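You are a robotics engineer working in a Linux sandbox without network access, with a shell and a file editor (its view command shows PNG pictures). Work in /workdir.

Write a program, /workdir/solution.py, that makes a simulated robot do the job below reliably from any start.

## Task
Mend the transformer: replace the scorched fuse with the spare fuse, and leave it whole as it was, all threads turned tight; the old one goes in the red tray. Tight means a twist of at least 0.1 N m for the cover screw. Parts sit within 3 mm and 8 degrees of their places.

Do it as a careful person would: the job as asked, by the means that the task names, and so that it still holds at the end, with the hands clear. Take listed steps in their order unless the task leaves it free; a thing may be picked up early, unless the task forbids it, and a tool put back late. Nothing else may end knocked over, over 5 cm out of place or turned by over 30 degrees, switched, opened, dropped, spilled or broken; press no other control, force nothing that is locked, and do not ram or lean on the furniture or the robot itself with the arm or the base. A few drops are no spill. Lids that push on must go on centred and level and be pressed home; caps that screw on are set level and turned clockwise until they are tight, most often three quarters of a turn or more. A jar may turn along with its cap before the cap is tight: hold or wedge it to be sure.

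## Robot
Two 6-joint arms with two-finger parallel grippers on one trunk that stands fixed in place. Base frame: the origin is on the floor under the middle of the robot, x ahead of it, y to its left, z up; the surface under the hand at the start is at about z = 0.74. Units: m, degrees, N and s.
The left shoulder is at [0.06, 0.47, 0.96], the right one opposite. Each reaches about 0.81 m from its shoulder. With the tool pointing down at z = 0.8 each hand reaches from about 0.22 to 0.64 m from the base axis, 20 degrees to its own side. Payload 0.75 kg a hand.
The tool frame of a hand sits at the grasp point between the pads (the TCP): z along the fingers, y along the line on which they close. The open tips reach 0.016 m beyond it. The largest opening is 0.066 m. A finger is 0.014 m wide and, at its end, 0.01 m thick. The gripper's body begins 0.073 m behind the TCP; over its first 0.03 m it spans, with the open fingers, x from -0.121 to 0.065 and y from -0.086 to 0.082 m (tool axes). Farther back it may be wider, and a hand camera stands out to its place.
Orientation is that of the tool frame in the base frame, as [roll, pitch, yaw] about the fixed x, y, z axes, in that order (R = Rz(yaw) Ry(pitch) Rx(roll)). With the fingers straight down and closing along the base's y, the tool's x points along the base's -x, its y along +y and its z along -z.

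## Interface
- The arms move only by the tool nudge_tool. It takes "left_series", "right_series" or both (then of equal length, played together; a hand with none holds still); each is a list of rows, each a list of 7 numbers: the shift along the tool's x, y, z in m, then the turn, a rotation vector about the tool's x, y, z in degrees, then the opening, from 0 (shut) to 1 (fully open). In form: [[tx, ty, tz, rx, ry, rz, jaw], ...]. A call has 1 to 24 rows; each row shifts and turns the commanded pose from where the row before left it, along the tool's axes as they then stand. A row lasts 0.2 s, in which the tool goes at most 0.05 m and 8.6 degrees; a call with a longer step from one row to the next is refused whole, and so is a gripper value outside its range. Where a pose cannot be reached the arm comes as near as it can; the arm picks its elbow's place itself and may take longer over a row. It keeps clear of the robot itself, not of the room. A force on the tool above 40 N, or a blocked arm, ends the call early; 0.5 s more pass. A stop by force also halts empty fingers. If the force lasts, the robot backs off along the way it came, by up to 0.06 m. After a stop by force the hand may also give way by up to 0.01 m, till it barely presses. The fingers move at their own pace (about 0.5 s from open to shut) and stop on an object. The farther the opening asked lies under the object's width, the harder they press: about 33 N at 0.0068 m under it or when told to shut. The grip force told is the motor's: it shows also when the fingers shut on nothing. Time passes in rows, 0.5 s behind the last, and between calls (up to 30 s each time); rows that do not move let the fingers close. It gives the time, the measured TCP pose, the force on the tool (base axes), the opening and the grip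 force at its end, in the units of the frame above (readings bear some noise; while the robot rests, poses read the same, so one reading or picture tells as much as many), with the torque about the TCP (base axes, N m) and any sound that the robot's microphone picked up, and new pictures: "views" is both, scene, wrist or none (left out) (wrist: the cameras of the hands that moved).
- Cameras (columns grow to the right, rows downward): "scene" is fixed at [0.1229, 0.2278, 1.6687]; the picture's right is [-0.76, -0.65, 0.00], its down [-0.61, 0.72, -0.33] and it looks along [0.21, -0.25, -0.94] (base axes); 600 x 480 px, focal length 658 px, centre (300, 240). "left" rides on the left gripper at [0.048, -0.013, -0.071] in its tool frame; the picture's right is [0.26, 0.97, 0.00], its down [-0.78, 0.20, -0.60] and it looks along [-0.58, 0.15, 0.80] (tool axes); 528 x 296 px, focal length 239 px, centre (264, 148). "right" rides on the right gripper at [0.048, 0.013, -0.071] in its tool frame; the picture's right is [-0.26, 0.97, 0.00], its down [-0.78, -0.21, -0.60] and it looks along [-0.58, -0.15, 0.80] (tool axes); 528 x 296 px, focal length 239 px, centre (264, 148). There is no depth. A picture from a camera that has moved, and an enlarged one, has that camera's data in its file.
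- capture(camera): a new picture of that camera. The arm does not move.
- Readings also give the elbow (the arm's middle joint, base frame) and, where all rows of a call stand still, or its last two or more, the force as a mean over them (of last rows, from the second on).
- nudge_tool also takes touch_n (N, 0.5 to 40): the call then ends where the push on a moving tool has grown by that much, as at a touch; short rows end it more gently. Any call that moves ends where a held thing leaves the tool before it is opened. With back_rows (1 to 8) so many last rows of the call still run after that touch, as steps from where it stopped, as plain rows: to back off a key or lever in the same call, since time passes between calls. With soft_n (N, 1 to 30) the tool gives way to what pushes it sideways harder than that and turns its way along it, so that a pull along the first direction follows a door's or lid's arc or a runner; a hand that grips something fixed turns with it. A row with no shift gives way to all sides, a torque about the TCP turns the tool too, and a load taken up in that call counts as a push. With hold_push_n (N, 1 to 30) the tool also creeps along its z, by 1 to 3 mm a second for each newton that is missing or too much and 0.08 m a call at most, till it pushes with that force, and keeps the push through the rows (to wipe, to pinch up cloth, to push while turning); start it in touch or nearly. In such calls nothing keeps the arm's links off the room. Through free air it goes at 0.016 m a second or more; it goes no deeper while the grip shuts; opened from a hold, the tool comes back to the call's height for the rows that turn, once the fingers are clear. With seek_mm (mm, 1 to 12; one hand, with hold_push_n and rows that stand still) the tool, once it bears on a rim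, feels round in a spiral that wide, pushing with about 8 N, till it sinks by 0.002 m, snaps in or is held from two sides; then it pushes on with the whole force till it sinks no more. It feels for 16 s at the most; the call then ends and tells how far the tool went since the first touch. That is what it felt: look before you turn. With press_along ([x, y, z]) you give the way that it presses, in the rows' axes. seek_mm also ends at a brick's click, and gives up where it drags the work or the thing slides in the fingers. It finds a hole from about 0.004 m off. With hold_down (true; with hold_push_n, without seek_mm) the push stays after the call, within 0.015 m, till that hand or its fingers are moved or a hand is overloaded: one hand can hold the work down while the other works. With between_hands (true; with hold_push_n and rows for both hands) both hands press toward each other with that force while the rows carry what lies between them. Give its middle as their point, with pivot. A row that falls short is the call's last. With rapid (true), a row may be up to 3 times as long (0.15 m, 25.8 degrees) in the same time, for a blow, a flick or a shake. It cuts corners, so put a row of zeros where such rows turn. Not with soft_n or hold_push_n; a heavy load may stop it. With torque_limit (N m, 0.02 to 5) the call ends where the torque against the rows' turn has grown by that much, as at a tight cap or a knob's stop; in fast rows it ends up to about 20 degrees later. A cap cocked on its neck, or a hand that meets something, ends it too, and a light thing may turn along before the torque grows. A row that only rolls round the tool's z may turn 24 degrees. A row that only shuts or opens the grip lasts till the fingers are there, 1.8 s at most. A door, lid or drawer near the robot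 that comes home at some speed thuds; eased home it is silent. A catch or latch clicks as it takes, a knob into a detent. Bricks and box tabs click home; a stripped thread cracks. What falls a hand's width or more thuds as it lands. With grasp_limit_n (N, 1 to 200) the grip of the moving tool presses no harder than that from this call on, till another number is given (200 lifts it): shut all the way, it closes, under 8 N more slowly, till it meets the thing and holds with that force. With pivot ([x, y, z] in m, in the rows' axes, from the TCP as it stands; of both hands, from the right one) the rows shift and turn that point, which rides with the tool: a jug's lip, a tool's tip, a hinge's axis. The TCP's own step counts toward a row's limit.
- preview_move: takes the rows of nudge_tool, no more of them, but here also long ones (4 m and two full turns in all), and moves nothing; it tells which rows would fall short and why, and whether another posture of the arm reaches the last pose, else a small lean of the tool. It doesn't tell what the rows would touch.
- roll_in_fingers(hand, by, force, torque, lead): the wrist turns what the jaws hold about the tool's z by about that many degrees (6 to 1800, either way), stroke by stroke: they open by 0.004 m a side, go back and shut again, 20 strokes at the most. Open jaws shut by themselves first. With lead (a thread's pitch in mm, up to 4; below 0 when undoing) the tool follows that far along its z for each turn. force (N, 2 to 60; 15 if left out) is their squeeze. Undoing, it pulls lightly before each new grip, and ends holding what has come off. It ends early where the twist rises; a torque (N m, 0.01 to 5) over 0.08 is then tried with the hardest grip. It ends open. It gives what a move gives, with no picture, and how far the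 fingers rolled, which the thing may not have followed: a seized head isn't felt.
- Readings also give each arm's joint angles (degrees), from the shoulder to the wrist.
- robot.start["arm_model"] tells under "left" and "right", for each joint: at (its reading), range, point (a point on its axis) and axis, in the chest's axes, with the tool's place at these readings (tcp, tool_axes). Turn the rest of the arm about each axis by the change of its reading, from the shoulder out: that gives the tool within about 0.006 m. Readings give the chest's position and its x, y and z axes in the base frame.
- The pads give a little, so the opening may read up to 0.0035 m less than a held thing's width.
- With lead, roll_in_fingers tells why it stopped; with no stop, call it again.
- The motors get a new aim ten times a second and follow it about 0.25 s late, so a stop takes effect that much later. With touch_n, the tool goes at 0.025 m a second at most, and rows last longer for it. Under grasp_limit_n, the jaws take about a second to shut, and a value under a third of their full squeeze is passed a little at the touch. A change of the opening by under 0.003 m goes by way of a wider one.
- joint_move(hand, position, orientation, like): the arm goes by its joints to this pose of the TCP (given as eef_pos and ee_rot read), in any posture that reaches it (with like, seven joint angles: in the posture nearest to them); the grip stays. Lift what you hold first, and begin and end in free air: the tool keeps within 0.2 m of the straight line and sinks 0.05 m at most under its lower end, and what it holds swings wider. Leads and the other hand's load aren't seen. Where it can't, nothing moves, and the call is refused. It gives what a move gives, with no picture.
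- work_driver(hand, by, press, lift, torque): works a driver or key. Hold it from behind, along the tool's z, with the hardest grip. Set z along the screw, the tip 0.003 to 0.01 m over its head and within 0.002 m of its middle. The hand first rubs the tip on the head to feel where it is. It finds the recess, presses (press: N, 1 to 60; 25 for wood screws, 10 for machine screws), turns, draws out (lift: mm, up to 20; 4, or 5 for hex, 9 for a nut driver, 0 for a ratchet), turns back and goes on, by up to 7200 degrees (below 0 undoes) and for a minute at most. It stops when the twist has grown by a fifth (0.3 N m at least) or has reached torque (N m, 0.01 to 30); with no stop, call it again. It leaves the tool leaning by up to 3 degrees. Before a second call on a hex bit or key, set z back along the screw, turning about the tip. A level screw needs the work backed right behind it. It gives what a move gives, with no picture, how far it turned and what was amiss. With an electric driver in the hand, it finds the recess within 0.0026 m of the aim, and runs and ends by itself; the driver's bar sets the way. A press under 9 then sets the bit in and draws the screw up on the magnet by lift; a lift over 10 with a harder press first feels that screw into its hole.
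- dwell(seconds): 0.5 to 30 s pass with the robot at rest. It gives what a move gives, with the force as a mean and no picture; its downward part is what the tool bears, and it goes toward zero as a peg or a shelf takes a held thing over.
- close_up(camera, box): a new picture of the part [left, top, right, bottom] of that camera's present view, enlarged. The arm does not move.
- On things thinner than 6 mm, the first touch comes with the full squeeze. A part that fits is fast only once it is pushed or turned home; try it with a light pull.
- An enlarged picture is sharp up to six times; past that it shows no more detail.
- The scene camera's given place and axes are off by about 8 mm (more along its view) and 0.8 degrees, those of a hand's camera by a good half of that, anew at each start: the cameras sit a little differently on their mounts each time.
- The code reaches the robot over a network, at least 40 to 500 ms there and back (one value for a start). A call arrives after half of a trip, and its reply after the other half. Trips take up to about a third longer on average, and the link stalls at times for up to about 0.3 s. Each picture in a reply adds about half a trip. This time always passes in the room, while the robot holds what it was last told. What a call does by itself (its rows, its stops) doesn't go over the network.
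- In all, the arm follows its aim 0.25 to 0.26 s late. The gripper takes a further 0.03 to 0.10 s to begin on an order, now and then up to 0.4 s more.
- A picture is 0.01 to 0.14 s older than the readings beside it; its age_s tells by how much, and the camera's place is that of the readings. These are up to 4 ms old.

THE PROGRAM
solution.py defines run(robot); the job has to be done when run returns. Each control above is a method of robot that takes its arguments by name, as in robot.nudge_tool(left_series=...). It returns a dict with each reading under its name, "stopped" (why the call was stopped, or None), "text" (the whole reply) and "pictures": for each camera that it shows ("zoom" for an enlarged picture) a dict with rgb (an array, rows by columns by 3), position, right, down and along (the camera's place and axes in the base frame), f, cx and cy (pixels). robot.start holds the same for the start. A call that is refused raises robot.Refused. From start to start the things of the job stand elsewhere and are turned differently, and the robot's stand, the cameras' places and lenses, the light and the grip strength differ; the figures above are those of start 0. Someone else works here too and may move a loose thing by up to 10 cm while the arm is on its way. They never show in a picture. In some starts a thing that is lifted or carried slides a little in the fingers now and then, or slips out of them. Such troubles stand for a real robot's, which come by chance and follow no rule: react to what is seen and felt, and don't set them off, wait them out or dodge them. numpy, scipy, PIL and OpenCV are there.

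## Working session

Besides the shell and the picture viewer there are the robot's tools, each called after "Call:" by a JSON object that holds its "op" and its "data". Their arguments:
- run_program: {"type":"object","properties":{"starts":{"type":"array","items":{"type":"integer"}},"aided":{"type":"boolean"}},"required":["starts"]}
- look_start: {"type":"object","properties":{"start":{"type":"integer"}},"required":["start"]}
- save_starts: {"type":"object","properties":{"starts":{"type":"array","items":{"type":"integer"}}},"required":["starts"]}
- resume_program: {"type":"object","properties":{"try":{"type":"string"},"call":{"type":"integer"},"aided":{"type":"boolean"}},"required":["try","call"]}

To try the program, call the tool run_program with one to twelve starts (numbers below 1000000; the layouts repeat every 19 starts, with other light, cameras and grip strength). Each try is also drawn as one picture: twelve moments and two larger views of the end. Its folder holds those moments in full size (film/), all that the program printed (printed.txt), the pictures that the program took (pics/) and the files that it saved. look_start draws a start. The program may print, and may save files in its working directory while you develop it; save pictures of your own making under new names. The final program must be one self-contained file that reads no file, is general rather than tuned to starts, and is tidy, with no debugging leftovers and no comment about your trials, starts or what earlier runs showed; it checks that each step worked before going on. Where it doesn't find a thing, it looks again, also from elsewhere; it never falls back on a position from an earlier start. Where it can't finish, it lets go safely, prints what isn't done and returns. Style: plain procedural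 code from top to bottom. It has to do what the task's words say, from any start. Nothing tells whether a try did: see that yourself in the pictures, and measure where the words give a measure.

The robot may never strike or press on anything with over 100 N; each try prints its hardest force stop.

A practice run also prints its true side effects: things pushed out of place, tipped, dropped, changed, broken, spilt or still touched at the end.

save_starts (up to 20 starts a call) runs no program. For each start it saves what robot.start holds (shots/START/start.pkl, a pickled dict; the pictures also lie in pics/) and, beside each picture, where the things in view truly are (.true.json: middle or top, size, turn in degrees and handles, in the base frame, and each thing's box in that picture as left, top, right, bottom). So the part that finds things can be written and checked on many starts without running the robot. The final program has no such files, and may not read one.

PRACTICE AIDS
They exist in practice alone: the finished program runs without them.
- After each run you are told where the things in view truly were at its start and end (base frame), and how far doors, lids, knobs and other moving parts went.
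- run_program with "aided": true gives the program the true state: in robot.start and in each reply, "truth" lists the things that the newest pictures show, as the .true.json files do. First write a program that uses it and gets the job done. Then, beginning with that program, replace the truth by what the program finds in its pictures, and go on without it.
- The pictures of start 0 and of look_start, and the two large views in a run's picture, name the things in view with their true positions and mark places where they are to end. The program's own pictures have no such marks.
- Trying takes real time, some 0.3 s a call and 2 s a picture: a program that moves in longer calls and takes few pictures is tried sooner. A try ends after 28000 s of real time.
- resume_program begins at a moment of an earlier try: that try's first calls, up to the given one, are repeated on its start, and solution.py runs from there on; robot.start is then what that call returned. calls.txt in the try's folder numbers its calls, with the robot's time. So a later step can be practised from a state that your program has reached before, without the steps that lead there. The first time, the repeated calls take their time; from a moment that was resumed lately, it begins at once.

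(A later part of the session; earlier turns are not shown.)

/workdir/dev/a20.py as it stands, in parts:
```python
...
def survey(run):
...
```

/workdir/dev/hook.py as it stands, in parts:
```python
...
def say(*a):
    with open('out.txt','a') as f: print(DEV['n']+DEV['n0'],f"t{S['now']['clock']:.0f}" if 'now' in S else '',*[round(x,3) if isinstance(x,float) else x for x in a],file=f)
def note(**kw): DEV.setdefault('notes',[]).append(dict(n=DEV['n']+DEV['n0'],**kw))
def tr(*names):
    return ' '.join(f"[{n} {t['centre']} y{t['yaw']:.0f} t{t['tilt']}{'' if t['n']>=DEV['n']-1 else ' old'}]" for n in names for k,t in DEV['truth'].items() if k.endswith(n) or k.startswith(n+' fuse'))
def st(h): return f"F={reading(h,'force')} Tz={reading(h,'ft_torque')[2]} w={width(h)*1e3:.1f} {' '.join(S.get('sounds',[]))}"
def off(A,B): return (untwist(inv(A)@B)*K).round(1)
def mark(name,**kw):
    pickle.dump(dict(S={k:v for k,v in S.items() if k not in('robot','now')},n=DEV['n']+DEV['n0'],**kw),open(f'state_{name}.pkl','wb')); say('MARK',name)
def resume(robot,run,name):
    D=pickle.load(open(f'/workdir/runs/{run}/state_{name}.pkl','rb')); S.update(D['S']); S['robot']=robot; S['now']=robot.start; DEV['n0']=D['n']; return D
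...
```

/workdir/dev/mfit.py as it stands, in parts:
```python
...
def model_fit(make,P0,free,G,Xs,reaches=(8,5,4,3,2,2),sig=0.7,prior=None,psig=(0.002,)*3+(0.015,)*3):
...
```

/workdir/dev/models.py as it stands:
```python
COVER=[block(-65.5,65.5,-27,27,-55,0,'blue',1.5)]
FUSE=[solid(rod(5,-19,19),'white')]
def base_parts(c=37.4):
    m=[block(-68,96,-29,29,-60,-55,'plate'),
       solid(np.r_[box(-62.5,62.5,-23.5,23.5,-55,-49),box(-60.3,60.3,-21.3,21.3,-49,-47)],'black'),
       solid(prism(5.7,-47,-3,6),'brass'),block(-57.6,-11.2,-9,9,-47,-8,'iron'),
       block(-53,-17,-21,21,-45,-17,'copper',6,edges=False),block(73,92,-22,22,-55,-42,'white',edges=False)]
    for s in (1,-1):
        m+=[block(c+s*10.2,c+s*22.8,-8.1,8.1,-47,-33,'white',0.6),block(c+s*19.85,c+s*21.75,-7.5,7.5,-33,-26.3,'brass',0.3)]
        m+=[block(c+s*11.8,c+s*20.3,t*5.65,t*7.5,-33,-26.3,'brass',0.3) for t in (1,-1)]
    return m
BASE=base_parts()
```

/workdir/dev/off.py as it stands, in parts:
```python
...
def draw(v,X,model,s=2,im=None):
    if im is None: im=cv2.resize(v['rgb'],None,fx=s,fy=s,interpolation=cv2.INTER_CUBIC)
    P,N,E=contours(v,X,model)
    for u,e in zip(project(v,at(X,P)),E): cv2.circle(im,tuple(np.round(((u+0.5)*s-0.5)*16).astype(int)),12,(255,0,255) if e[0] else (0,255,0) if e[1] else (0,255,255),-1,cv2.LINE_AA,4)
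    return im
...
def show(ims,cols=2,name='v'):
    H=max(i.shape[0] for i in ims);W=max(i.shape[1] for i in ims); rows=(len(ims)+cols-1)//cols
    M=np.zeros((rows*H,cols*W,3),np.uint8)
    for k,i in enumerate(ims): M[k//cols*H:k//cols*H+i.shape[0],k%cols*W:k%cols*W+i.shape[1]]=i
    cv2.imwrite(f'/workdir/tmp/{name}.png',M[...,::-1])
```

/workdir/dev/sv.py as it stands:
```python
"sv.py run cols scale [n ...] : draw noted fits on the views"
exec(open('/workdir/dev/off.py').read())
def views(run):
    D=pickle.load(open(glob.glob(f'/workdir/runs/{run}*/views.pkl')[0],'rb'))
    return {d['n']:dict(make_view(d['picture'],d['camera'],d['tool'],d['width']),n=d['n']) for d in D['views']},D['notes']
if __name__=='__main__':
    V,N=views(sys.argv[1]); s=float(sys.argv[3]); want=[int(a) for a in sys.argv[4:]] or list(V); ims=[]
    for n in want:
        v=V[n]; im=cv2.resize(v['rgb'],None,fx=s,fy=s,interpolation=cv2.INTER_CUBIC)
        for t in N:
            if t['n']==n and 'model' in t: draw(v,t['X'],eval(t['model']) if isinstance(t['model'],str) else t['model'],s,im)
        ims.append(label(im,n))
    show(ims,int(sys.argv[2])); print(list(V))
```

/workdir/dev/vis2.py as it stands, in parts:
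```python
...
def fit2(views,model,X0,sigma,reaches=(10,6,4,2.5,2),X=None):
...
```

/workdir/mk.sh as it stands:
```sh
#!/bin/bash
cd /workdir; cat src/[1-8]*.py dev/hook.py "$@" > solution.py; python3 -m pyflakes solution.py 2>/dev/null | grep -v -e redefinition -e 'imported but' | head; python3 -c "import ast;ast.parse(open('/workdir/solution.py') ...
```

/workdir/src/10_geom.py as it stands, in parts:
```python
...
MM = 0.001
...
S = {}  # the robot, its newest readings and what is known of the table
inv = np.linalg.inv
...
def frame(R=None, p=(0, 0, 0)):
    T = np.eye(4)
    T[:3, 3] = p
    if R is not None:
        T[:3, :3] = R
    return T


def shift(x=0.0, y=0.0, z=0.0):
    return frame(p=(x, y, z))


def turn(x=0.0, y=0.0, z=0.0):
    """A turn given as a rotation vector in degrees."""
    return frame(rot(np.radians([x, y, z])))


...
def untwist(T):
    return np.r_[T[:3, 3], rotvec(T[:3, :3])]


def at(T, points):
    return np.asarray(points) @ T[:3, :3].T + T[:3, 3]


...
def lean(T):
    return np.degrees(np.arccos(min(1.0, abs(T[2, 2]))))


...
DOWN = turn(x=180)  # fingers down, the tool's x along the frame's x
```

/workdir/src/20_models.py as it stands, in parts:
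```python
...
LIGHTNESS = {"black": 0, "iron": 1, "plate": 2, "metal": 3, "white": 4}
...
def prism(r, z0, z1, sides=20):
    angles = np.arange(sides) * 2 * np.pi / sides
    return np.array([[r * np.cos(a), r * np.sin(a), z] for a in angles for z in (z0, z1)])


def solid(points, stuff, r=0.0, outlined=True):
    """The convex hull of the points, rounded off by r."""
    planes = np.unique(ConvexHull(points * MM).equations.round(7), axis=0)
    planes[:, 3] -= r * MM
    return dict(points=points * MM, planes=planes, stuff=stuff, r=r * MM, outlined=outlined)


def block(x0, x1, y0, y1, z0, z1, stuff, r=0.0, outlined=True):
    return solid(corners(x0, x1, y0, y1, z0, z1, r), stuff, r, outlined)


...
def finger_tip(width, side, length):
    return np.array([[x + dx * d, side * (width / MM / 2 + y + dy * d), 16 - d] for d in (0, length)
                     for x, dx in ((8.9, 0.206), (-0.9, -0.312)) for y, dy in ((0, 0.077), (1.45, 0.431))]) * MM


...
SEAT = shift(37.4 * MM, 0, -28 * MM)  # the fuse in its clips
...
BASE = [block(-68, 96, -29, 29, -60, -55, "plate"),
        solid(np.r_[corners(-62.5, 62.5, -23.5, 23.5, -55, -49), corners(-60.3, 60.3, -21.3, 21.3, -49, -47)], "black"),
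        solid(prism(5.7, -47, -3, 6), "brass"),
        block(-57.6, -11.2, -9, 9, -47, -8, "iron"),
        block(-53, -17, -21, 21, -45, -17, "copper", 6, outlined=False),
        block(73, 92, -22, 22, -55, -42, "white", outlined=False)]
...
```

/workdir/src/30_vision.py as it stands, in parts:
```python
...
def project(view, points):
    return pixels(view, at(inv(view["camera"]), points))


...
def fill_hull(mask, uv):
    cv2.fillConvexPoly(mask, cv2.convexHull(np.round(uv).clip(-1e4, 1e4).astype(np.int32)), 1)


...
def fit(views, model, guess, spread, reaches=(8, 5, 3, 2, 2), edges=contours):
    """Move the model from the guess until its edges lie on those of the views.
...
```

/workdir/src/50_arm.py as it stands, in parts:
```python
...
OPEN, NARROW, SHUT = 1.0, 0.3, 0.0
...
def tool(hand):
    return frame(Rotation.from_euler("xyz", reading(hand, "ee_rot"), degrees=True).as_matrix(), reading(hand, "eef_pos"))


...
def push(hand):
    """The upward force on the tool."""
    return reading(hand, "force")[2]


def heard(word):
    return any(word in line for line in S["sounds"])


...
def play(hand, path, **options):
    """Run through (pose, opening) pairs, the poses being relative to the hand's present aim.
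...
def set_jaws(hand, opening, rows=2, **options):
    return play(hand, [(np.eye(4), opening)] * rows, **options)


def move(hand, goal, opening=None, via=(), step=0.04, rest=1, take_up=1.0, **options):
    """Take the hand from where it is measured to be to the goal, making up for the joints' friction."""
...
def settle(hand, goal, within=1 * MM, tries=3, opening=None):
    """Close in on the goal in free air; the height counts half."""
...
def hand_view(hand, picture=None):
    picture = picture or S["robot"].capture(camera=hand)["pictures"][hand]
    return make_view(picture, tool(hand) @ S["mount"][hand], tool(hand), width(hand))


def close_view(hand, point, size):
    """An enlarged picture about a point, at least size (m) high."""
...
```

Call:
{"op": "resume_program", "data": {"try": "014_start4", "call": 91, "aided": true}}

```text
start 4: the program ran to its end; ended at 224 s after 38 calls; force stops 0; side effects: trafo fuse is still touched; picture: runs/018_start4/film.png
truly, at the start (base frame, m): transformer base middle [0.333, -0.075, 0.768], turned -119.0 degrees; blue transformer cover middle [0.34, -0.063, 0.772], turned -119.0 degrees; spare fuse middle [0.277, 0.166, 0.764], turned -92.0 degrees; cover screw middle [0.34, -0.063, 0.796], turned -119.0 degrees; red tray top [0.44, 0.13, 0.744], turned -90.0 degrees; wooden fuse rest middle [0.277, 0.148, 0.751], turned -92.0 degrees; orange screwdriver middle [0.452, -0.318, 0.85], turned -123.0 degrees; red tray middle [0.44, 0.13, 0.752], turned -90.0 degrees; wooden tool stand middle [0.455, -0.314, 0.773], turned -117.0 degrees
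truly, at the end (base frame, m): transformer base middle [0.326, -0.082, 0.768], turned -119.0 degrees; blue transformer cover middle [0.435, -0.115, 0.767], turned -118.0 degrees; spare fuse middle [0.318, -0.099, 0.839], turned -119.0 degrees; cover screw middle [0.436, -0.115, 0.791], turned 97.0 degrees; scorched fuse middle [0.43, 0.08, 0.749], turned -128.0 degrees; red tray top [0.427, 0.107, 0.744], turned -97.0 degrees; red tray middle [0.427, 0.107, 0.752], turned -97.0 degrees; wooden tool stand middle [0.455, -0.314, 0.773], turned -117.0 degrees; transformer leaflet middle [0.71, -0.021, 0.873], turned -105.0 degrees
```

```bash
cd /workdir; cat runs/018*/out.txt; python3 dev/sv.py 018 3 1
```

```text
94 t173 rest 0.846 [282.35 172.21 764.34] -93.873
97 t177 rest 0.882 [279.18 168.69 764.14] -94.365 3.21
101 t182 [-1.8  1.7 -1.8 -0.4 -0.5  0.1] F=[1.2, -1.4, 3.7] Tz=0.0 w=25.9 
104 t184 held 0.304 [-3.5  2.7 11.3  0.  -0.8 -0.1] F=[-0.1, -0.6, -6.2] Tz=-0.03 w=8.9  [spare [0.278, 0.166, 0.822] y-92 t26]
106 t187 [-2.8  1.7 -9.5 -0.3 -0.3 -0.1] F=[1.5, -1.6, 3.3] Tz=0.06 w=8.9 
107 t188 [-0.3 -0.4 -3.5  0.1  0.   0. ] F=[1.3, -2.3, 3.2] Tz=-0.06 w=8.9  [spare [0.278, 0.049, 0.747] y-87 t25]
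108 t189 [ 0.1 -0.9 -1.7  0.2  0.1 -0. ] F=[-3.2, 3.7, 9.3] Tz=0.06 w=8.9  [spare [0.277, 0.05, 0.746] y-87 t25]
109 t190 [-0.2 -0.8 -1.6  0.1 -0.  -0.5] F=[-3.2, 4.8, 21.0] Tz=0.17 w=8.8  [spare [0.277, 0.05, 0.746] y-87 t25]
110 t192 F=[-6.6, 8.4, 23.3] Tz=0.25 w=18.4  [spare [0.276, 0.05, 0.745] y-83 t63]
111 t193 F=[-1.8, 0.4, -6.0] Tz=-0.03 w=20.0  [spare [0.276, 0.05, 0.745] y-83 t63]
113 t204 [spare [0.276, 0.05, 0.745] y-83 t63]
114 t208 MARK relay
116 t211 fuse 0.79 0.786 [271.1   59.65 743.16] -83.129 [spare [0.276, 0.05, 0.745] y-83 t63]
120 t214 fuse 0.771 0.707 [273.03  57.48 744.22] -83.47 [spare [0.276, 0.05, 0.745] y-83 t63]
124 t219 [-3.   0.2 -4.5  0.3 -0.5 -0.4] F=[-0.6, -2.1, 3.1] Tz=-0.01 w=26.8 
127 t221 held 0.5 [ 4.  -0.1 10.   0.  -6.4  0.3] F=[-0.4, 0.3, -6.0] Tz=-0.01 w=8.9  [spare [0.277, 0.049, 0.84] y-84 t67]
129 t223 base 0.352 0.777 [ 6.2 -4.   0.8  0.9 -0.4 -0.2]
129 t223 MARK over
[94, 97, 104, 113, 116, 120, 127, 129]
```

View /workdir/tmp/v.png

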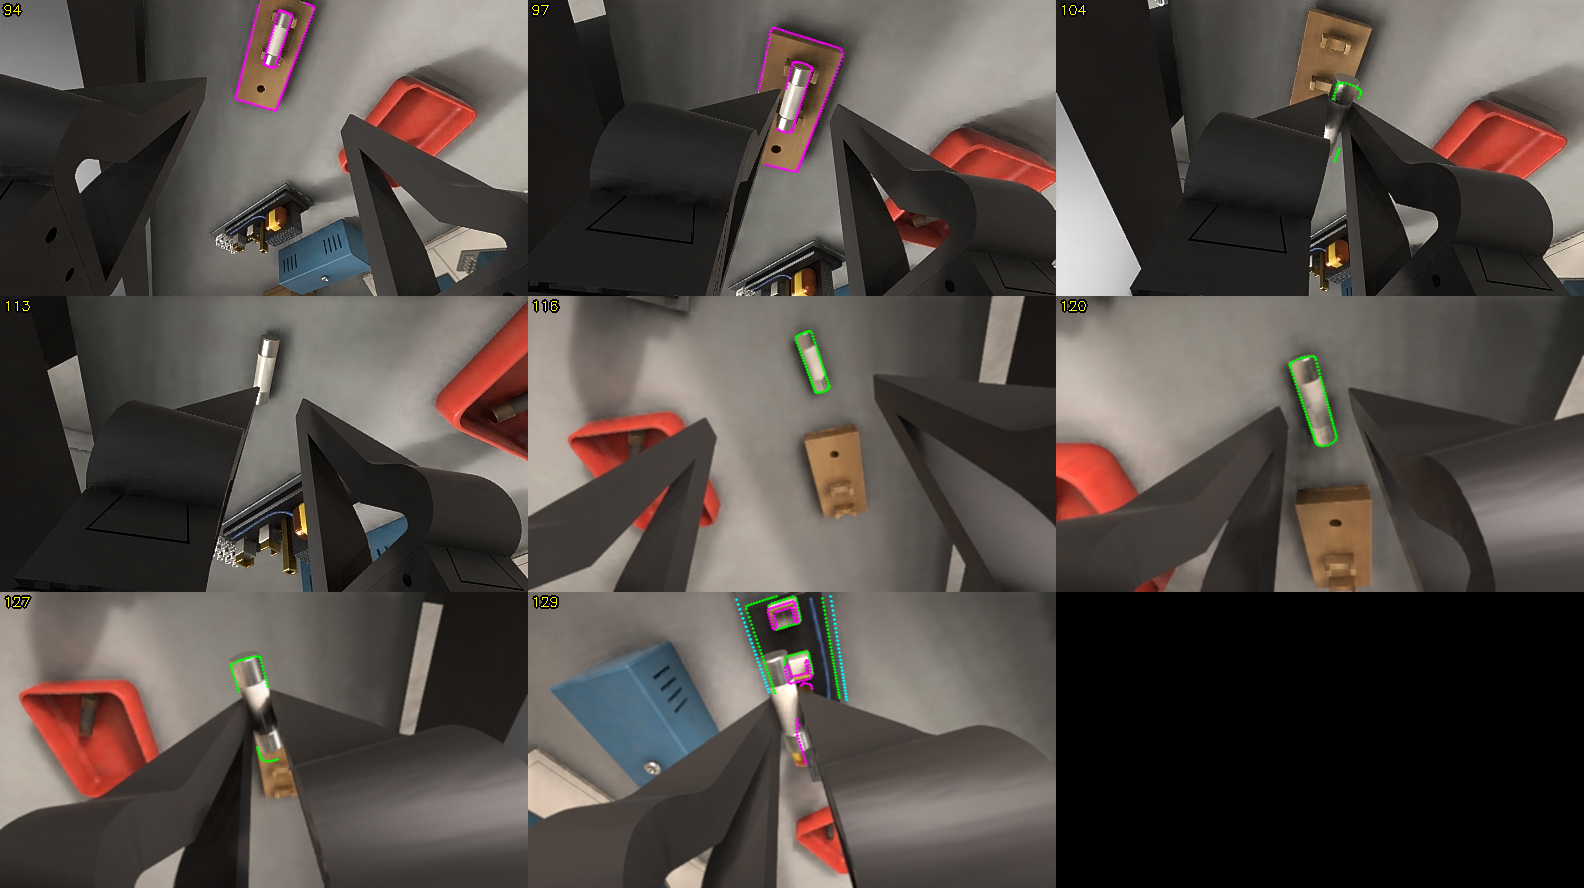

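```bash
cd /workdir; cat > dev/f2.py <<'E'
def base_look(h,X,spread=0.003):
    v=hand_view(h); X2,q=fit([v],BASE,X,[spread]*3+[1,1,2]); say('base',q,off(X,X2)); note(model='BASE',X=X2); return X2
@spied
def run(robot):
    D=resume(robot,'018_start4','over'); h='right'; X=S['base']; H=shift(0.003,0,0.0095)
    flip=0 if (tool(h)[:3,0]@X[:3,0])>0 else 180
    def pose(x,z,pitch): return X@SEAT@turn(z=flip)@DOWN@shift(x,0,-z)@turn(y=pitch)@inv(H)
    def where(): return off(X@SEAT@turn(z=flip)@DOWN,tool(h)@H)
    settle(h,pose(0.003,0.035,6)); X=base_look(h,X)
    settle(h,pose(0.003,0.016,6)); X=base_look(h,X); say(where())
    for x,z,p in ((0.003,0.006,6),(0.003,0.002,6),(0.003,0.001,6),(-0.003,0.001,6),(-0.002,-0.002,2),(0,-0.005,0),(0,-0.005,0)):
        move(h,pose(x,z,p),step=0.004,views='wrist'); hand_view(h,S['now']['pictures'][h]); say((x,z,p),where(),st(h),tr('spare','base'))
        if heard('click') or push(h)>25: break
    mark('pressed')
    play(h,[(shift(z=-0.0009*push(h)),SHUT)]*2); say(st(h))
    set_jaws(h,NARROW); move(h,shift(z=0.04)@tool(h),opening=NARROW); set_jaws(h,OPEN); X=base_look(h,X,0.005); close_view(h,at(X@SEAT,[0,0,0]),0.05); say(tr('spare','base'))
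    S['base']=X; mark('inserted')
E
./mk.sh dev/f2.py
```

```text
(no output)
```

Call:
{"op": "resume_program", "data": {"try": "018_start4", "call": 129, "aided": true}}

```text
start 4: the program ran to its end; ended at 243 s after 19 calls; force stops 1, the hardest at 46 N; side effects: none; picture: runs/019_start4/film.png
truly, at the start (base frame, m): transformer base middle [0.333, -0.075, 0.768], turned -119.0 degrees; blue transformer cover middle [0.34, -0.063, 0.772], turned -119.0 degrees; spare fuse middle [0.277, 0.166, 0.764], turned -92.0 degrees; cover screw middle [0.34, -0.063, 0.796], turned -119.0 degrees; red tray top [0.44, 0.13, 0.744], turned -90.0 degrees; wooden fuse rest middle [0.277, 0.148, 0.751], turned -92.0 degrees; orange screwdriver middle [0.452, -0.318, 0.85], turned -123.0 degrees; red tray middle [0.44, 0.13, 0.752], turned -90.0 degrees; wooden tool stand middle [0.455, -0.314, 0.773], turned -117.0 degrees
truly, at the end (base frame, m): transformer base middle [0.326, -0.082, 0.768], turned -119.0 degrees; blue transformer cover middle [0.435, -0.115, 0.767], turned -118.0 degrees; spare fuse middle [0.312, -0.107, 0.77], turned -117.0 degrees; cover screw middle [0.436, -0.115, 0.791], turned 97.0 degrees; scorched fuse middle [0.43, 0.08, 0.749], turned -128.0 degrees; red tray top [0.427, 0.107, 0.744], turned -97.0 degrees; red tray middle [0.427, 0.107, 0.752], turned -97.0 degrees; wooden tool stand middle [0.455, -0.314, 0.773], turned -117.0 degrees; transformer leaflet middle [0.71, -0.021, 0.873], turned -105.0 degrees
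```

```bash
cd /workdir; cat runs/019*/out.txt; python3 dev/sv.py 019 3 1
```

```text
133 t226 base 0.706 [ 0.9  0.9 -0.4  0.1  0.   0.1]
135 t228 base 0.648 [ 0.7  0.6  0.4  0.1  0.2 -0.2]
135 t228 [  1.9   0.3 -16.4  -0.2   6.6  -0.1]
136 t229 (0.003, 0.006, 6) [ 1.1 -0.4 -8.5  0.   5.5  0.3] F=[2.4, 3.0, 8.4] Tz=-0.01 w=8.9  [spare [0.313, -0.107, 0.777] y-119 t62] [base [0.326, -0.082, 0.768] y-119 t0]
137 t231 (0.003, 0.002, 6) [ 1.2 -0.3 -6.1  0.1  5.2 -0.1] F=[-0.2, -1.0, 13.2] Tz=0.09 w=8.9  [spare [0.313, -0.106, 0.775] y-118 t63] [base [0.326, -0.082, 0.768] y-119 t0]
138 t232 (0.003, 0.001, 6) [ 0.4 -0.5 -5.7  0.1  5.4  0.4] F=[-3.2, -6.9, 20.3] Tz=0.02 w=8.9  [spare [0.313, -0.106, 0.775] y-119 t63] [base [0.326, -0.082, 0.768] y-119 t0]
139 t233 (-0.003, 0.001, 6) [-1.1 -0.4 -3.4 -0.1  6.3  0.1] F=[-6.8, -10.7, 23.8] Tz=0.06 w=8.9  [spare [0.314, -0.105, 0.775] y-119 t64] [base [0.326, -0.082, 0.768] y-119 t0]
140 t234 (-0.002, -0.002, 2) [-1.2 -1.3 -3.   0.   2.   0.3] F=[-2.4, -7.1, 24.3] Tz=0.11 w=8.9  [spare [0.314, -0.105, 0.775] y-119 t64] [base [0.326, -0.082, 0.768] y-119 t0]
141 t236 STOPPED stopped in row 4 (right hand): the force on the tool passed its limit at 46 N (the readings are from after the stop); the commanded pose is now the measured one
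141 t236 (0, -0.005, 0) [-0.9 -1.  -3.2 -0.1  0.   0.3] F=[-2.5, -4.0, 1.5] Tz=-0.01 w=8.9  [spare [0.314, -0.105, 0.775] y-119 t63] [base [0.326, -0.082, 0.768] y-119 t0]
142 t238 (0, -0.005, 0) [-1.  -1.2 -2.8 -0.1 -0.1  0.2] F=[-6.0, -9.3, 27.3] Tz=-0.03 w=8.9  [spare [0.314, -0.105, 0.775] y-119 t63] [base [0.326, -0.082, 0.768] y-119 t0]
142 t238 MARK pressed
143 t239 F=[-0.5, -1.4, -3.2] Tz=-0.06 w=8.9 
147 t242 base 0.845 [-1.5 -0.4  0.2  0.  -0.5  0. ]
148 t242 [spare [0.312, -0.107, 0.77] y-117 t72] [base [0.326, -0.082, 0.768] y-119 t0]
148 t242 MARK inserted
[133, 135, 136, 137, 138, 139, 140, 141, 142, 147, 148]
```

View /workdir/tmp/v.png

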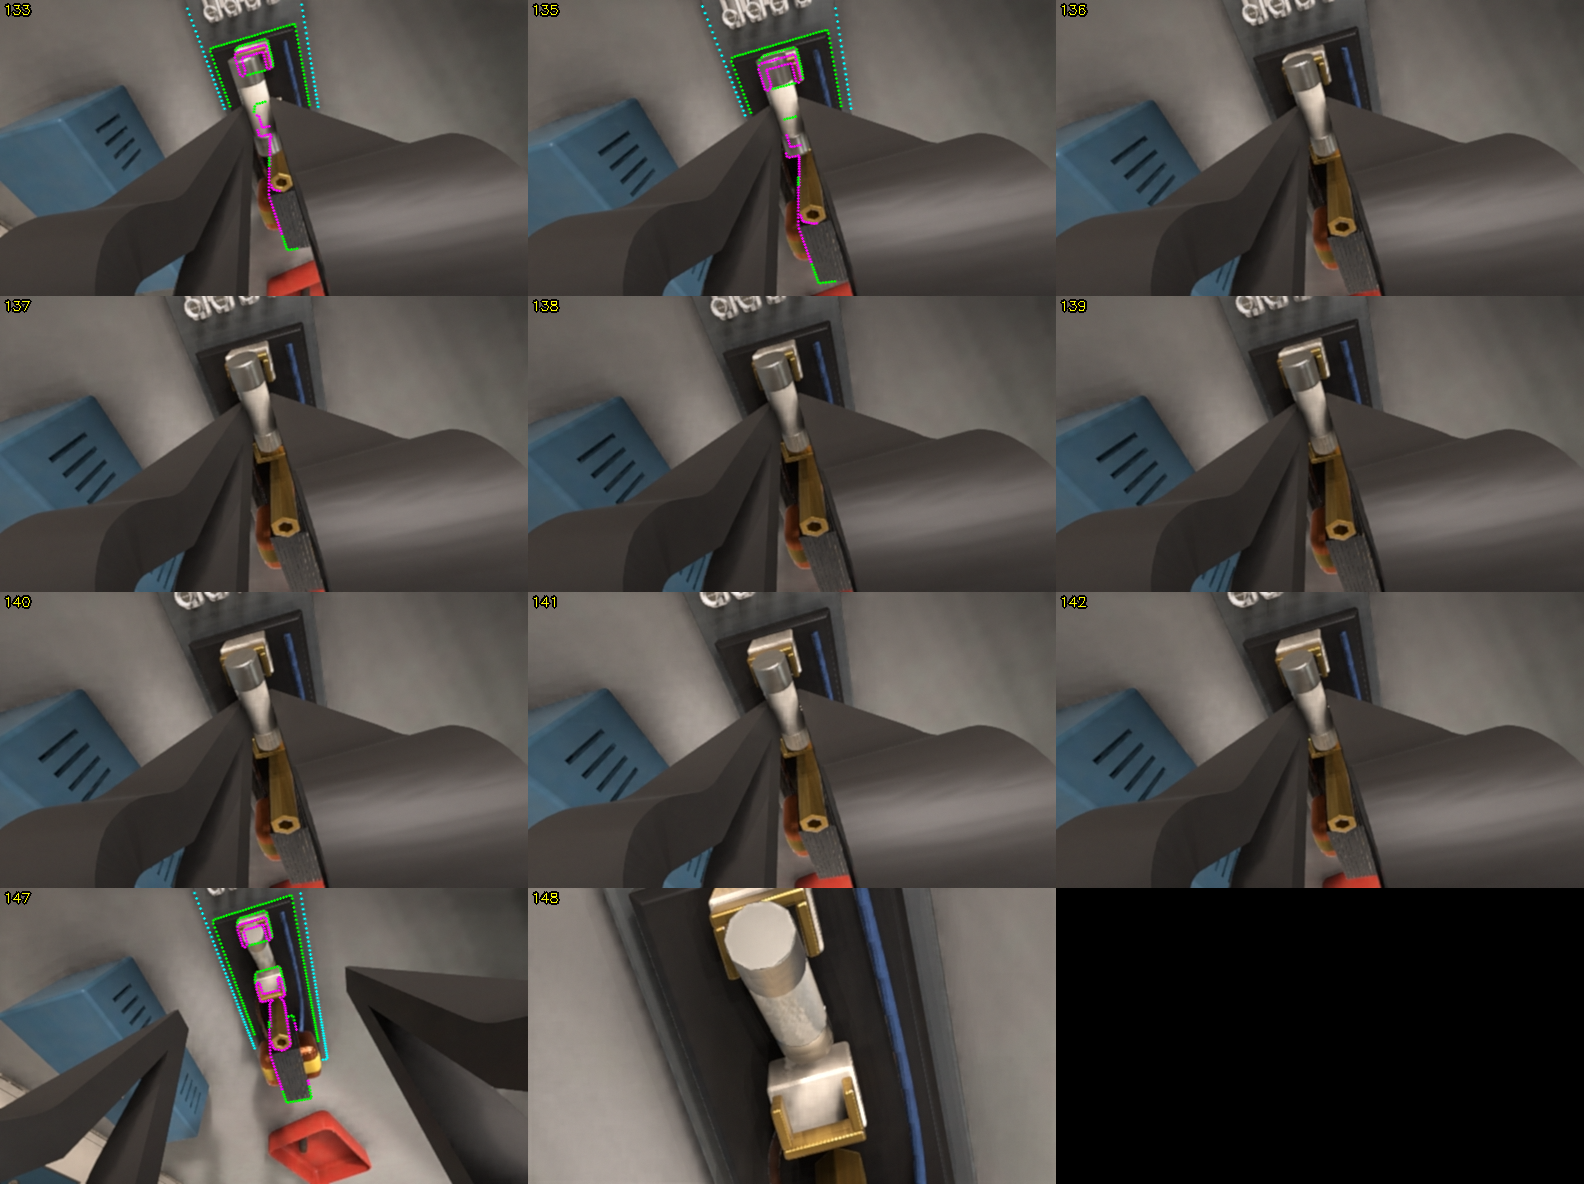

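```bash
cd /workdir; cat > dev/f3.py <<'E'
def base_look(h,X,spread=0.003):
    v=hand_view(h); X2,q=fit([v],BASE,X,[spread]*3+[1,1,2]); say('base',q,off(X,X2)); note(model='BASE',X=X2); return X2
def tail(): return ' | '.join(l for l in S['now']['text'].split('\n') if not l.startswith(('left','right','chest','clock')))[:300]
@spied
def run(robot):
    D=resume(robot,'018_start4','over'); h='right'; X=S['base']; H=shift(0.0054,0,0.0125)
    flip=0 if (tool(h)[:3,0]@X[:3,0])>0 else 180
    def pose(x,z,pitch): return X@SEAT@turn(z=flip)@DOWN@shift(x,0,-z)@turn(y=pitch)@inv(H)
    def where(): return off(X@SEAT@turn(z=flip)@DOWN,tool(h)@H)
    def rep(t): say(t,where(),st(h),tr('spare','base'),tail())
    close_view(h,at(tool(h)@H,[0,0,0]),0.05)
    settle(h,pose(0.003,0.035,6)); X=base_look(h,X)
    settle(h,pose(0.003,0.014,6)); X=base_look(h,X); rep('above')
    close_view(h,at(tool(h)@H,[0,0,0]),0.05)
    I=np.eye(4)
    play(h,[(I,SHUT)]*8,hold_push_n=2,views='wrist'); hand_view(h,S['now']['pictures'][h]); rep('touch')
    play(h,[(I,SHUT)]*8,hold_push_n=2,views='wrist'); rep('touch')
    for k in range(3):
        play(h,[(shift(-0.001*k),SHUT) for k in range(1,5)],hold_push_n=2,views='wrist'); hand_view(h,S['now']['pictures'][h]); rep('slide')
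    play(h,[(H@turn(y=-2*k)@inv(H),SHUT) for k in range(1,4)]+[(H@turn(y=-6)@inv(H),SHUT)]*5,hold_push_n=5,views='wrist'); hand_view(h,S['now']['pictures'][h]); rep('level')
    for f in (10,20):
        play(h,[(I,SHUT)]*8,hold_push_n=f,views='wrist'); hand_view(h,S['now']['pictures'][h]); rep('push')
    mark('pressed')
    play(h,[(I,SHUT)]*8,hold_push_n=1); rep('ease')
    set_jaws(h,NARROW); rep('open'); move(h,shift(z=0.04)@tool(h),opening=NARROW); set_jaws(h,OPEN); X=base_look(h,X,0.005); close_view(h,at(X@SEAT,[0,0,0]),0.05); say(tr('spare','base'))
    S['base']=X; mark('inserted')
E
./mk.sh dev/f3.py
```

```text
(no output)
```

Call:
{"op": "resume_program", "data": {"try": "018_start4", "call": 129, "aided": true}}

```text
start 4: the program ran to its end; ended at 252 s after 24 calls; force stops 0; side effects: none; picture: runs/020_start4/film.png
truly, at the start (base frame, m): transformer base middle [0.333, -0.075, 0.768], turned -119.0 degrees; blue transformer cover middle [0.34, -0.063, 0.772], turned -119.0 degrees; spare fuse middle [0.277, 0.166, 0.764], turned -92.0 degrees; cover screw middle [0.34, -0.063, 0.796], turned -119.0 degrees; red tray top [0.44, 0.13, 0.744], turned -90.0 degrees; wooden fuse rest middle [0.277, 0.148, 0.751], turned -92.0 degrees; orange screwdriver middle [0.452, -0.318, 0.85], turned -123.0 degrees; red tray middle [0.44, 0.13, 0.752], turned -90.0 degrees; wooden tool stand middle [0.455, -0.314, 0.773], turned -117.0 degrees
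truly, at the end (base frame, m): transformer base middle [0.327, -0.079, 0.768], turned -119.0 degrees; blue transformer cover middle [0.435, -0.115, 0.767], turned -118.0 degrees; spare fuse middle [0.317, -0.099, 0.776], turned -119.0 degrees; cover screw middle [0.436, -0.115, 0.791], turned 97.0 degrees; scorched fuse middle [0.43, 0.08, 0.749], turned -128.0 degrees; red tray top [0.427, 0.107, 0.744], turned -97.0 degrees; red tray middle [0.427, 0.107, 0.752], turned -97.0 degrees; wooden fuse rest middle [0.278, 0.149, 0.751], turned -92.0 degrees; wooden tool stand middle [0.455, -0.314, 0.773], turned -117.0 degrees; transformer leaflet middle [0.71, -0.021, 0.873], turned -105.0 degrees
```

```bash
cd /workdir; cat runs/020*/out.txt; python3 dev/sv.py 020 4 0.75
```

```text
134 t226 base 0.73 [ 1.1  0.8 -0.1  0.1  0.1 -0. ]
138 t230 base 0.703 [ 0.7  0.8  0.1  0.  -0.  -0.1]
138 t230 above [  4.1   0.5 -11.5  -0.1   6.1  -0.2] F=[6.2, 7.1, -2.9] Tz=0.03 w=8.8  [spare [0.312, -0.107, 0.781] y-118 t62] [base [0.326, -0.082, 0.768] y-119 t0] 
140 t232 touch [ 1.8  0.7 -9.9  0.1  5.2 -0.3] F=[3.0, 3.4, 0.9] Tz=0.02 w=8.8  [spare [0.313, -0.105, 0.78] y-118 t62] [base [0.326, -0.082, 0.768] y-119 t0] 
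141 t235 touch [ 0.8  0.6 -8.5  0.1  4.8 -0.3] F=[0.9, 2.2, 6.7] Tz=0.04 w=8.8  [spare [0.313, -0.104, 0.778] y-118 t62] [base [0.326, -0.082, 0.768] y-119 t0] 
142 t236 slide [ 0.4 -0.1 -8.2  0.2  5.3  0. ] F=[-4.9, -8.8, 6.4] Tz=-0.01 w=8.8  [spare [0.314, -0.104, 0.778] y-119 t62] [base [0.326, -0.082, 0.768] y-119 t0] 
143 t238 slide [-2.1  0.4 -7.2  0.2  5.6  0.2] F=[-7.3, -11.6, 6.8] Tz=-0.05 w=8.8  [spare [0.315, -0.102, 0.777] y-119 t62] [base [0.326, -0.082, 0.768] y-119 t0] 
144 t239 slide [-2.5  0.4 -7.2  0.1  6.4  0.3] F=[-9.9, -15.7, 8.3] Tz=-0.06 w=8.8  [spare [0.315, -0.101, 0.778] y-119 t62] [base [0.326, -0.082, 0.768] y-119 t0] 
145 t242 level [-5.1 -0.3 -6.9  0.2  0.5  0.3] F=[-0.5, -1.4, 5.6] Tz=0.01 w=8.8  [spare [0.317, -0.099, 0.776] y-119 t62] [base [0.327, -0.08, 0.768] y-119 t0] 
146 t244 push [-5.5 -0.4 -6.8  0.2  0.3  0.2] F=[-1.9, -5.4, 10.4] Tz=0.02 w=8.8  [spare [0.317, -0.099, 0.776] y-119 t62] [base [0.327, -0.079, 0.768] y-119 t0] 
147 t246 push [-5.7 -0.5 -6.6  0.2  0.2  0.2] F=[-5.5, -10.8, 20.7] Tz=0.06 w=8.8  [spare [0.317, -0.099, 0.776] y-119 t62] [base [0.327, -0.079, 0.768] y-119 t0] 
147 t246 MARK pressed
148 t248 ease [-5.3 -0.3 -6.9  0.1  0.3  0.3] F=[-0.4, -1.3, 2.3] Tz=0.04 w=8.8  [spare [0.317, -0.099, 0.776] y-119 t62] [base [0.327, -0.079, 0.768] y-119 t0] 
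149 t249 open [-6.1  0.8 -6.9  0.1  0.1  0.1] F=[-0.4, -0.5, 0.5] Tz=0.0 w=20.0  [spare [0.317, -0.099, 0.776] y-119 t62] [base [0.327, -0.079, 0.768] y-119 t0] 
152 t252 base 0.818 [-4.6 -0.4 -0.4 -0.  -0.3 -0. ]
153 t252 [spare [0.317, -0.099, 0.776] y-119 t62] [base [0.327, -0.079, 0.768] y-119 t0]
153 t252 MARK inserted
[130, 134, 138, 139, 140, 142, 143, 144, 145, 146, 147, 152, 153]
```

View /workdir/tmp/v.png

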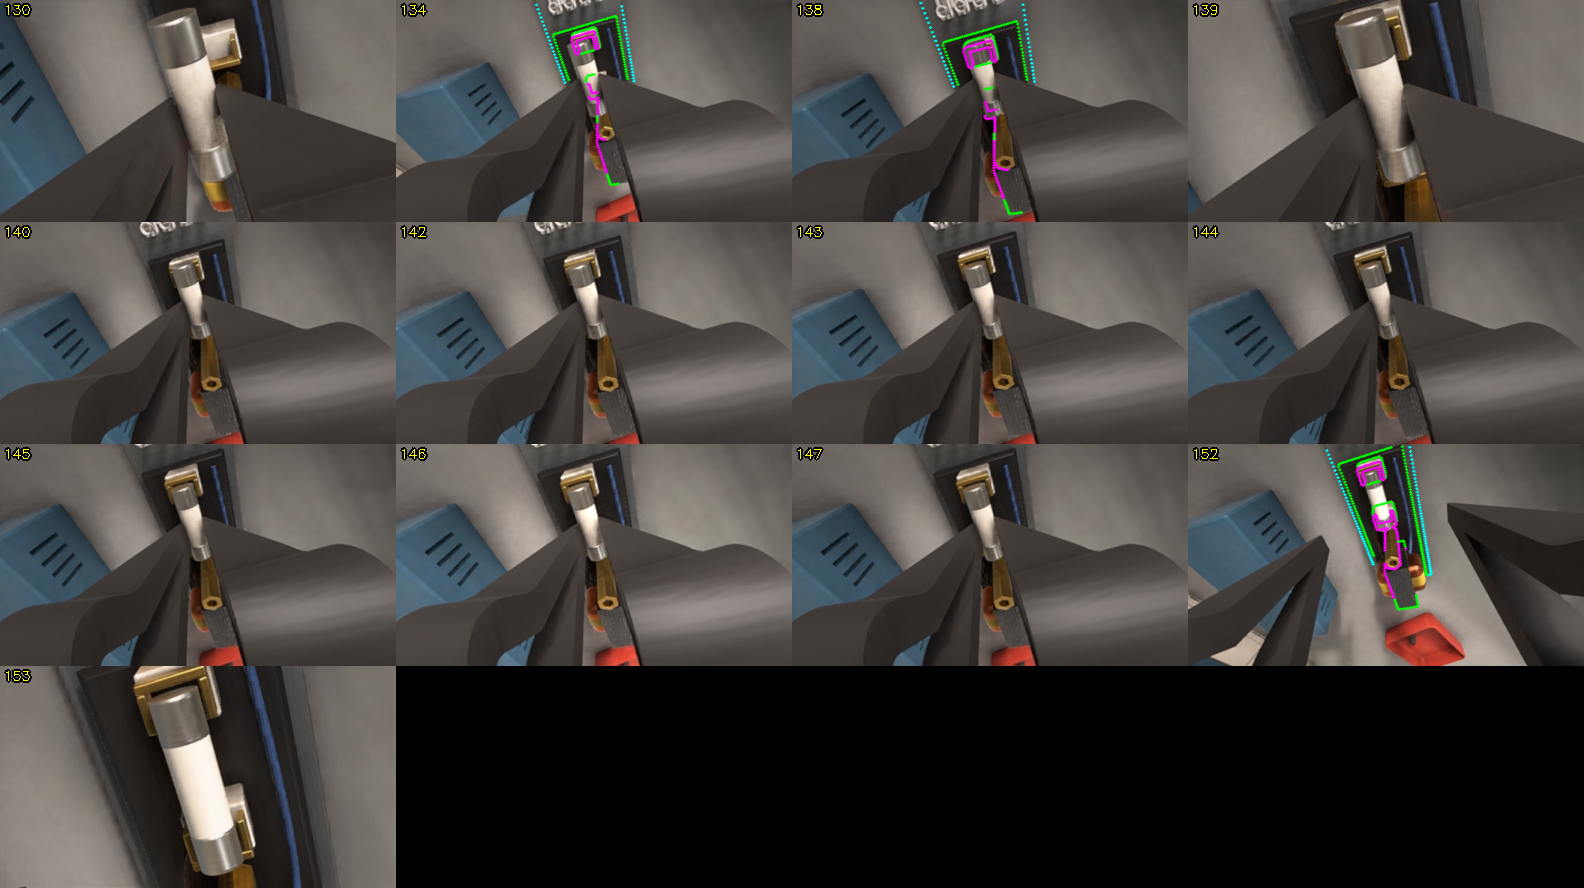

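```bash
cd /workdir; cat > dev/b4.py <<'E'
__name__='x'; exec(open('/workdir/dev/sv.py').read())
V,N=views('020')
def rod(r,a,b): return prism(r,a,b)[:,[2,0,1]]
LIGHTNESS['metal']=2
M=[solid(rod(5.15,10,19),'metal'),solid(rod(5.15,-19,-10),'metal'),solid(rod(4.95,-10,10),'white')]
ims=[]
for n in (130,139):
    v=V[n]; T=v['tool']; v['hidden'][:]=0
    for s in (1,-1):
        m=np.zeros_like(v['hidden']); fill_hull(m,project(v,at(T,finger_tip(v_w:=0.0089,s,62)))); v['hidden']|=m
    for p in (-6,0,6):
      for x in (2,6):
        X=T@shift(x*MM,0,0.012)@turn(y=p); X,q=fit([v],M,X,[0.004,0.0005,0.004,0.1,8,1],(8,6,4,3,2,2)); print(n,round(q,2),(untwist(inv(T)@X)*K).round(1))
    im=draw(v,X,M,1.5); im[cv2.resize(cv2.morphologyEx(v['hidden'],cv2.MORPH_GRADIENT,np.ones((2,2),np.uint8)),None,fx=1.5,fy=1.5)>0]=(255,0,0); ims.append(im)
X=[t['X'] for t in N if t['n']==152][0]; print('base lean',lean(X),X[:3,2])
v=V[153]; F,q=fit([v],M,X@SEAT@shift(-0.001,0,0.0035)@turn(y=10),[0.002,0.0005,0.002,0.1,5,1]); print(q,(untwist(inv(X@SEAT)@F)*K).round(1)); ims.append(draw(v,F,M,1.5)); ims.append(draw(v,X,BASE,1.5))
show(ims,2)
E
python3 dev/b4.py
```

```text
130 0.47 [-0.5 -0.1 12.3  0.  -9.3 -0.1]
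130 0.76 [  4.8  -0.3  17.8   0.  -11.1  -0.7]
130 0.47 [ 0.2  0.1 14.5  0.  -3.  -0.9]
130 0.52 [ 4.7 -0.2 16.8  0.  -4.2 -0.4]
130 0.47 [-0.2  0.  14.6 -0.  -1.8 -0.6]
130 0.51 [ 4.7 -0.2 16.8 -0.  -3.8 -0.4]
139 0.48 [ 1.8 -0.1 12.6 -0.  -5.2  0.5]
139 0.62 [  5.5  -0.2  15.5   0.  -12.6  -0.2]
139 0.47 [ 1.1 -0.2 13.1 -0.  -3.6  0.7]
139 0.6 [ 5.3 -0.3 14.5 -0.   3.1  1.8]
139 0.43 [ 1.1 -0.3 13.9  0.1 -0.5  1.1]
139 0.62 [ 5.3 -0.3 14.5  0.1  3.3  1.8]
base lean 2.5578041221655896 [ 0.02 -0.04  1.  ]
0.9494163424124513 [ 0.4 -0.4  6.4 -0.   2.8 -0.1]
```

View /workdir/tmp/v.png

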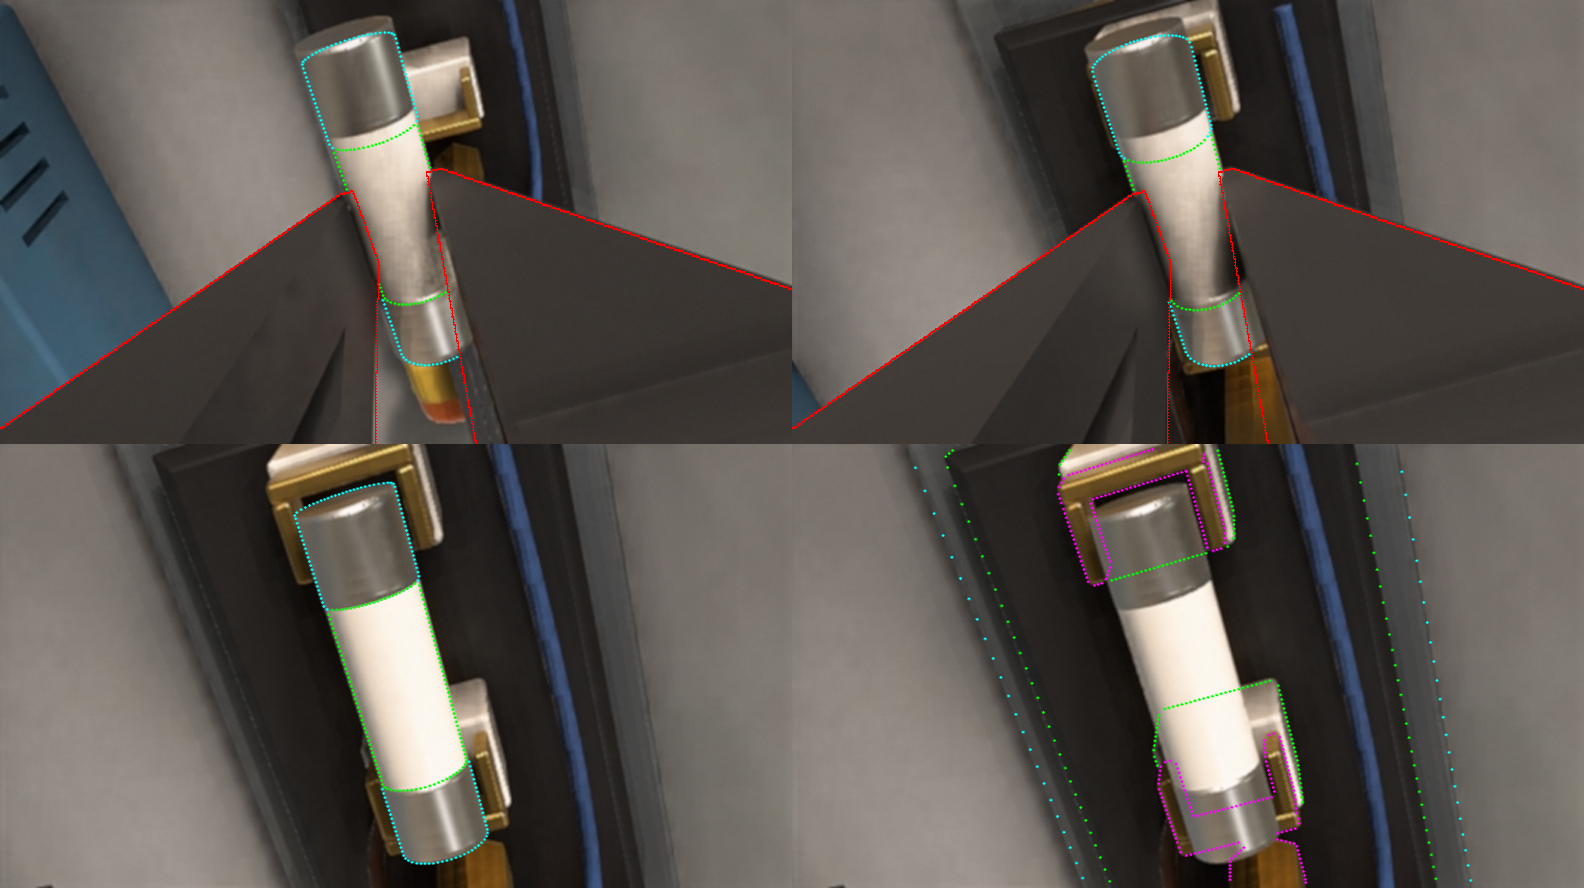

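```bash
cd /workdir; cat > dev/a21.py <<'E'
__name__='x'; exec(open('/workdir/dev/a20.py').read())
P0=dict(x0=-27,x1=63,y=20,zt=-12,r=5.1,rb=4.95,L=19,c=10)
def make(p):
    return [block(p['x0'],p['x0']+90,-20,20,p['zt']-12,p['zt'],'wood'),solid(rod(p['r'],p['c'],p['L']),'metal'),solid(rod(p['r'],-p['L'],-p['c']),'metal'),solid(rod(p['rb'],-p['c'],p['c']),'white')]
for runs in (('016_start20','016_start26','017_start32','016_start19'),('017_start33','016_start23','016_start25','016_start27'),('016_start28','017_start30','017_start31','017_start34')):
    G=[];Xs=[];ims=[]
    for run in runs:
        D,T,V=survey(run); f=T['spare fuse']; X=frame(rz(f['yaw']),f['centre'])
        X,cov,q,n=fit2(V[-3:-2],make(P0),X,[0.02]*3+[0.05]*3,(40,30,20,12,8,5,3))
        X,cov,q,n=fit2(V[-3:-2],make(P0),X,[0.02]*3+[0.05]*3,(12,8,5,3,2))
        Y,cov,q2,n=fit2(V[-2:],make(P0),X,[0.02]*3+[0.05]*3,(12,8,5,3,2)); print(run,round(q,2),round(q2,2),untwist(inv(X)@Y)*K)
        if q2>0.6: G+=[V[-2:],V[-3:-2]];Xs+=[Y,X]
    p,Xs=model_fit(make,P0,['x0','zt','r','rb','L','c'],G,Xs,psig=(0.01,)*3+(0.05,)*3)
E
python3 dev/a21.py
```

```text
016_start20 0.77 0.72 [-0.52 -0.3  -1.34  1.03 -0.87 -0.09]
016_start26 0.93 0.52 [-0.33  0.51  1.98 -0.84  0.18 -0.08]
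017_start32 0.78 0.81 [-2.03 -2.66 -1.09  3.31 -1.67 -0.02]
016_start19 0.8 0.76 [ 1.23  0.29 -1.46 -0.57 -0.77 -0.12]
{'x0': -27.35, 'zt': -12.16, 'r': 5.44, 'rb': 4.97, 'L': 18.65, 'c': 10.47} rms 0.2398507583518366
017_start33 0.86 0.83 [-1.08  1.52 -0.03 -1.12 -0.01  0.13]
016_start23 0.84 0.76 [ 3.26 -1.74 -0.16 -1.44 -0.41 -0.39]
016_start25 0.93 0.83 [-1.82  4.15 -1.46 -0.87 -0.28  0.37]
016_start27 0.83 0.78 [ 1.83 -5.16  0.17  1.16 -0.08 -0.53]
{'x0': -27.52, 'zt': -11.18, 'r': 5.39, 'rb': 4.98, 'L': 19.2, 'c': 10.29} rms 0.21238287702186023
016_start28 0.9 0.82 [-1.98  1.88 -0.65 -0.15 -0.53  0.25]
017_start30 0.94 0.87 [-0.82  3.69 -0.47 -0.22  0.06  0.48]
017_start31 0.87 0.79 [ 0.27  1.85 -0.28 -0.55 -0.37  0.1 ]
017_start34 0.84 0.48 [-1.    0.83 -1.69 16.05  0.25  0.49]
{'x0': -28.01, 'zt': -10.11, 'r': 5.43, 'rb': 5.09, 'L': 19.03, 'c': 10.64} rms 0.22261211914606485
```

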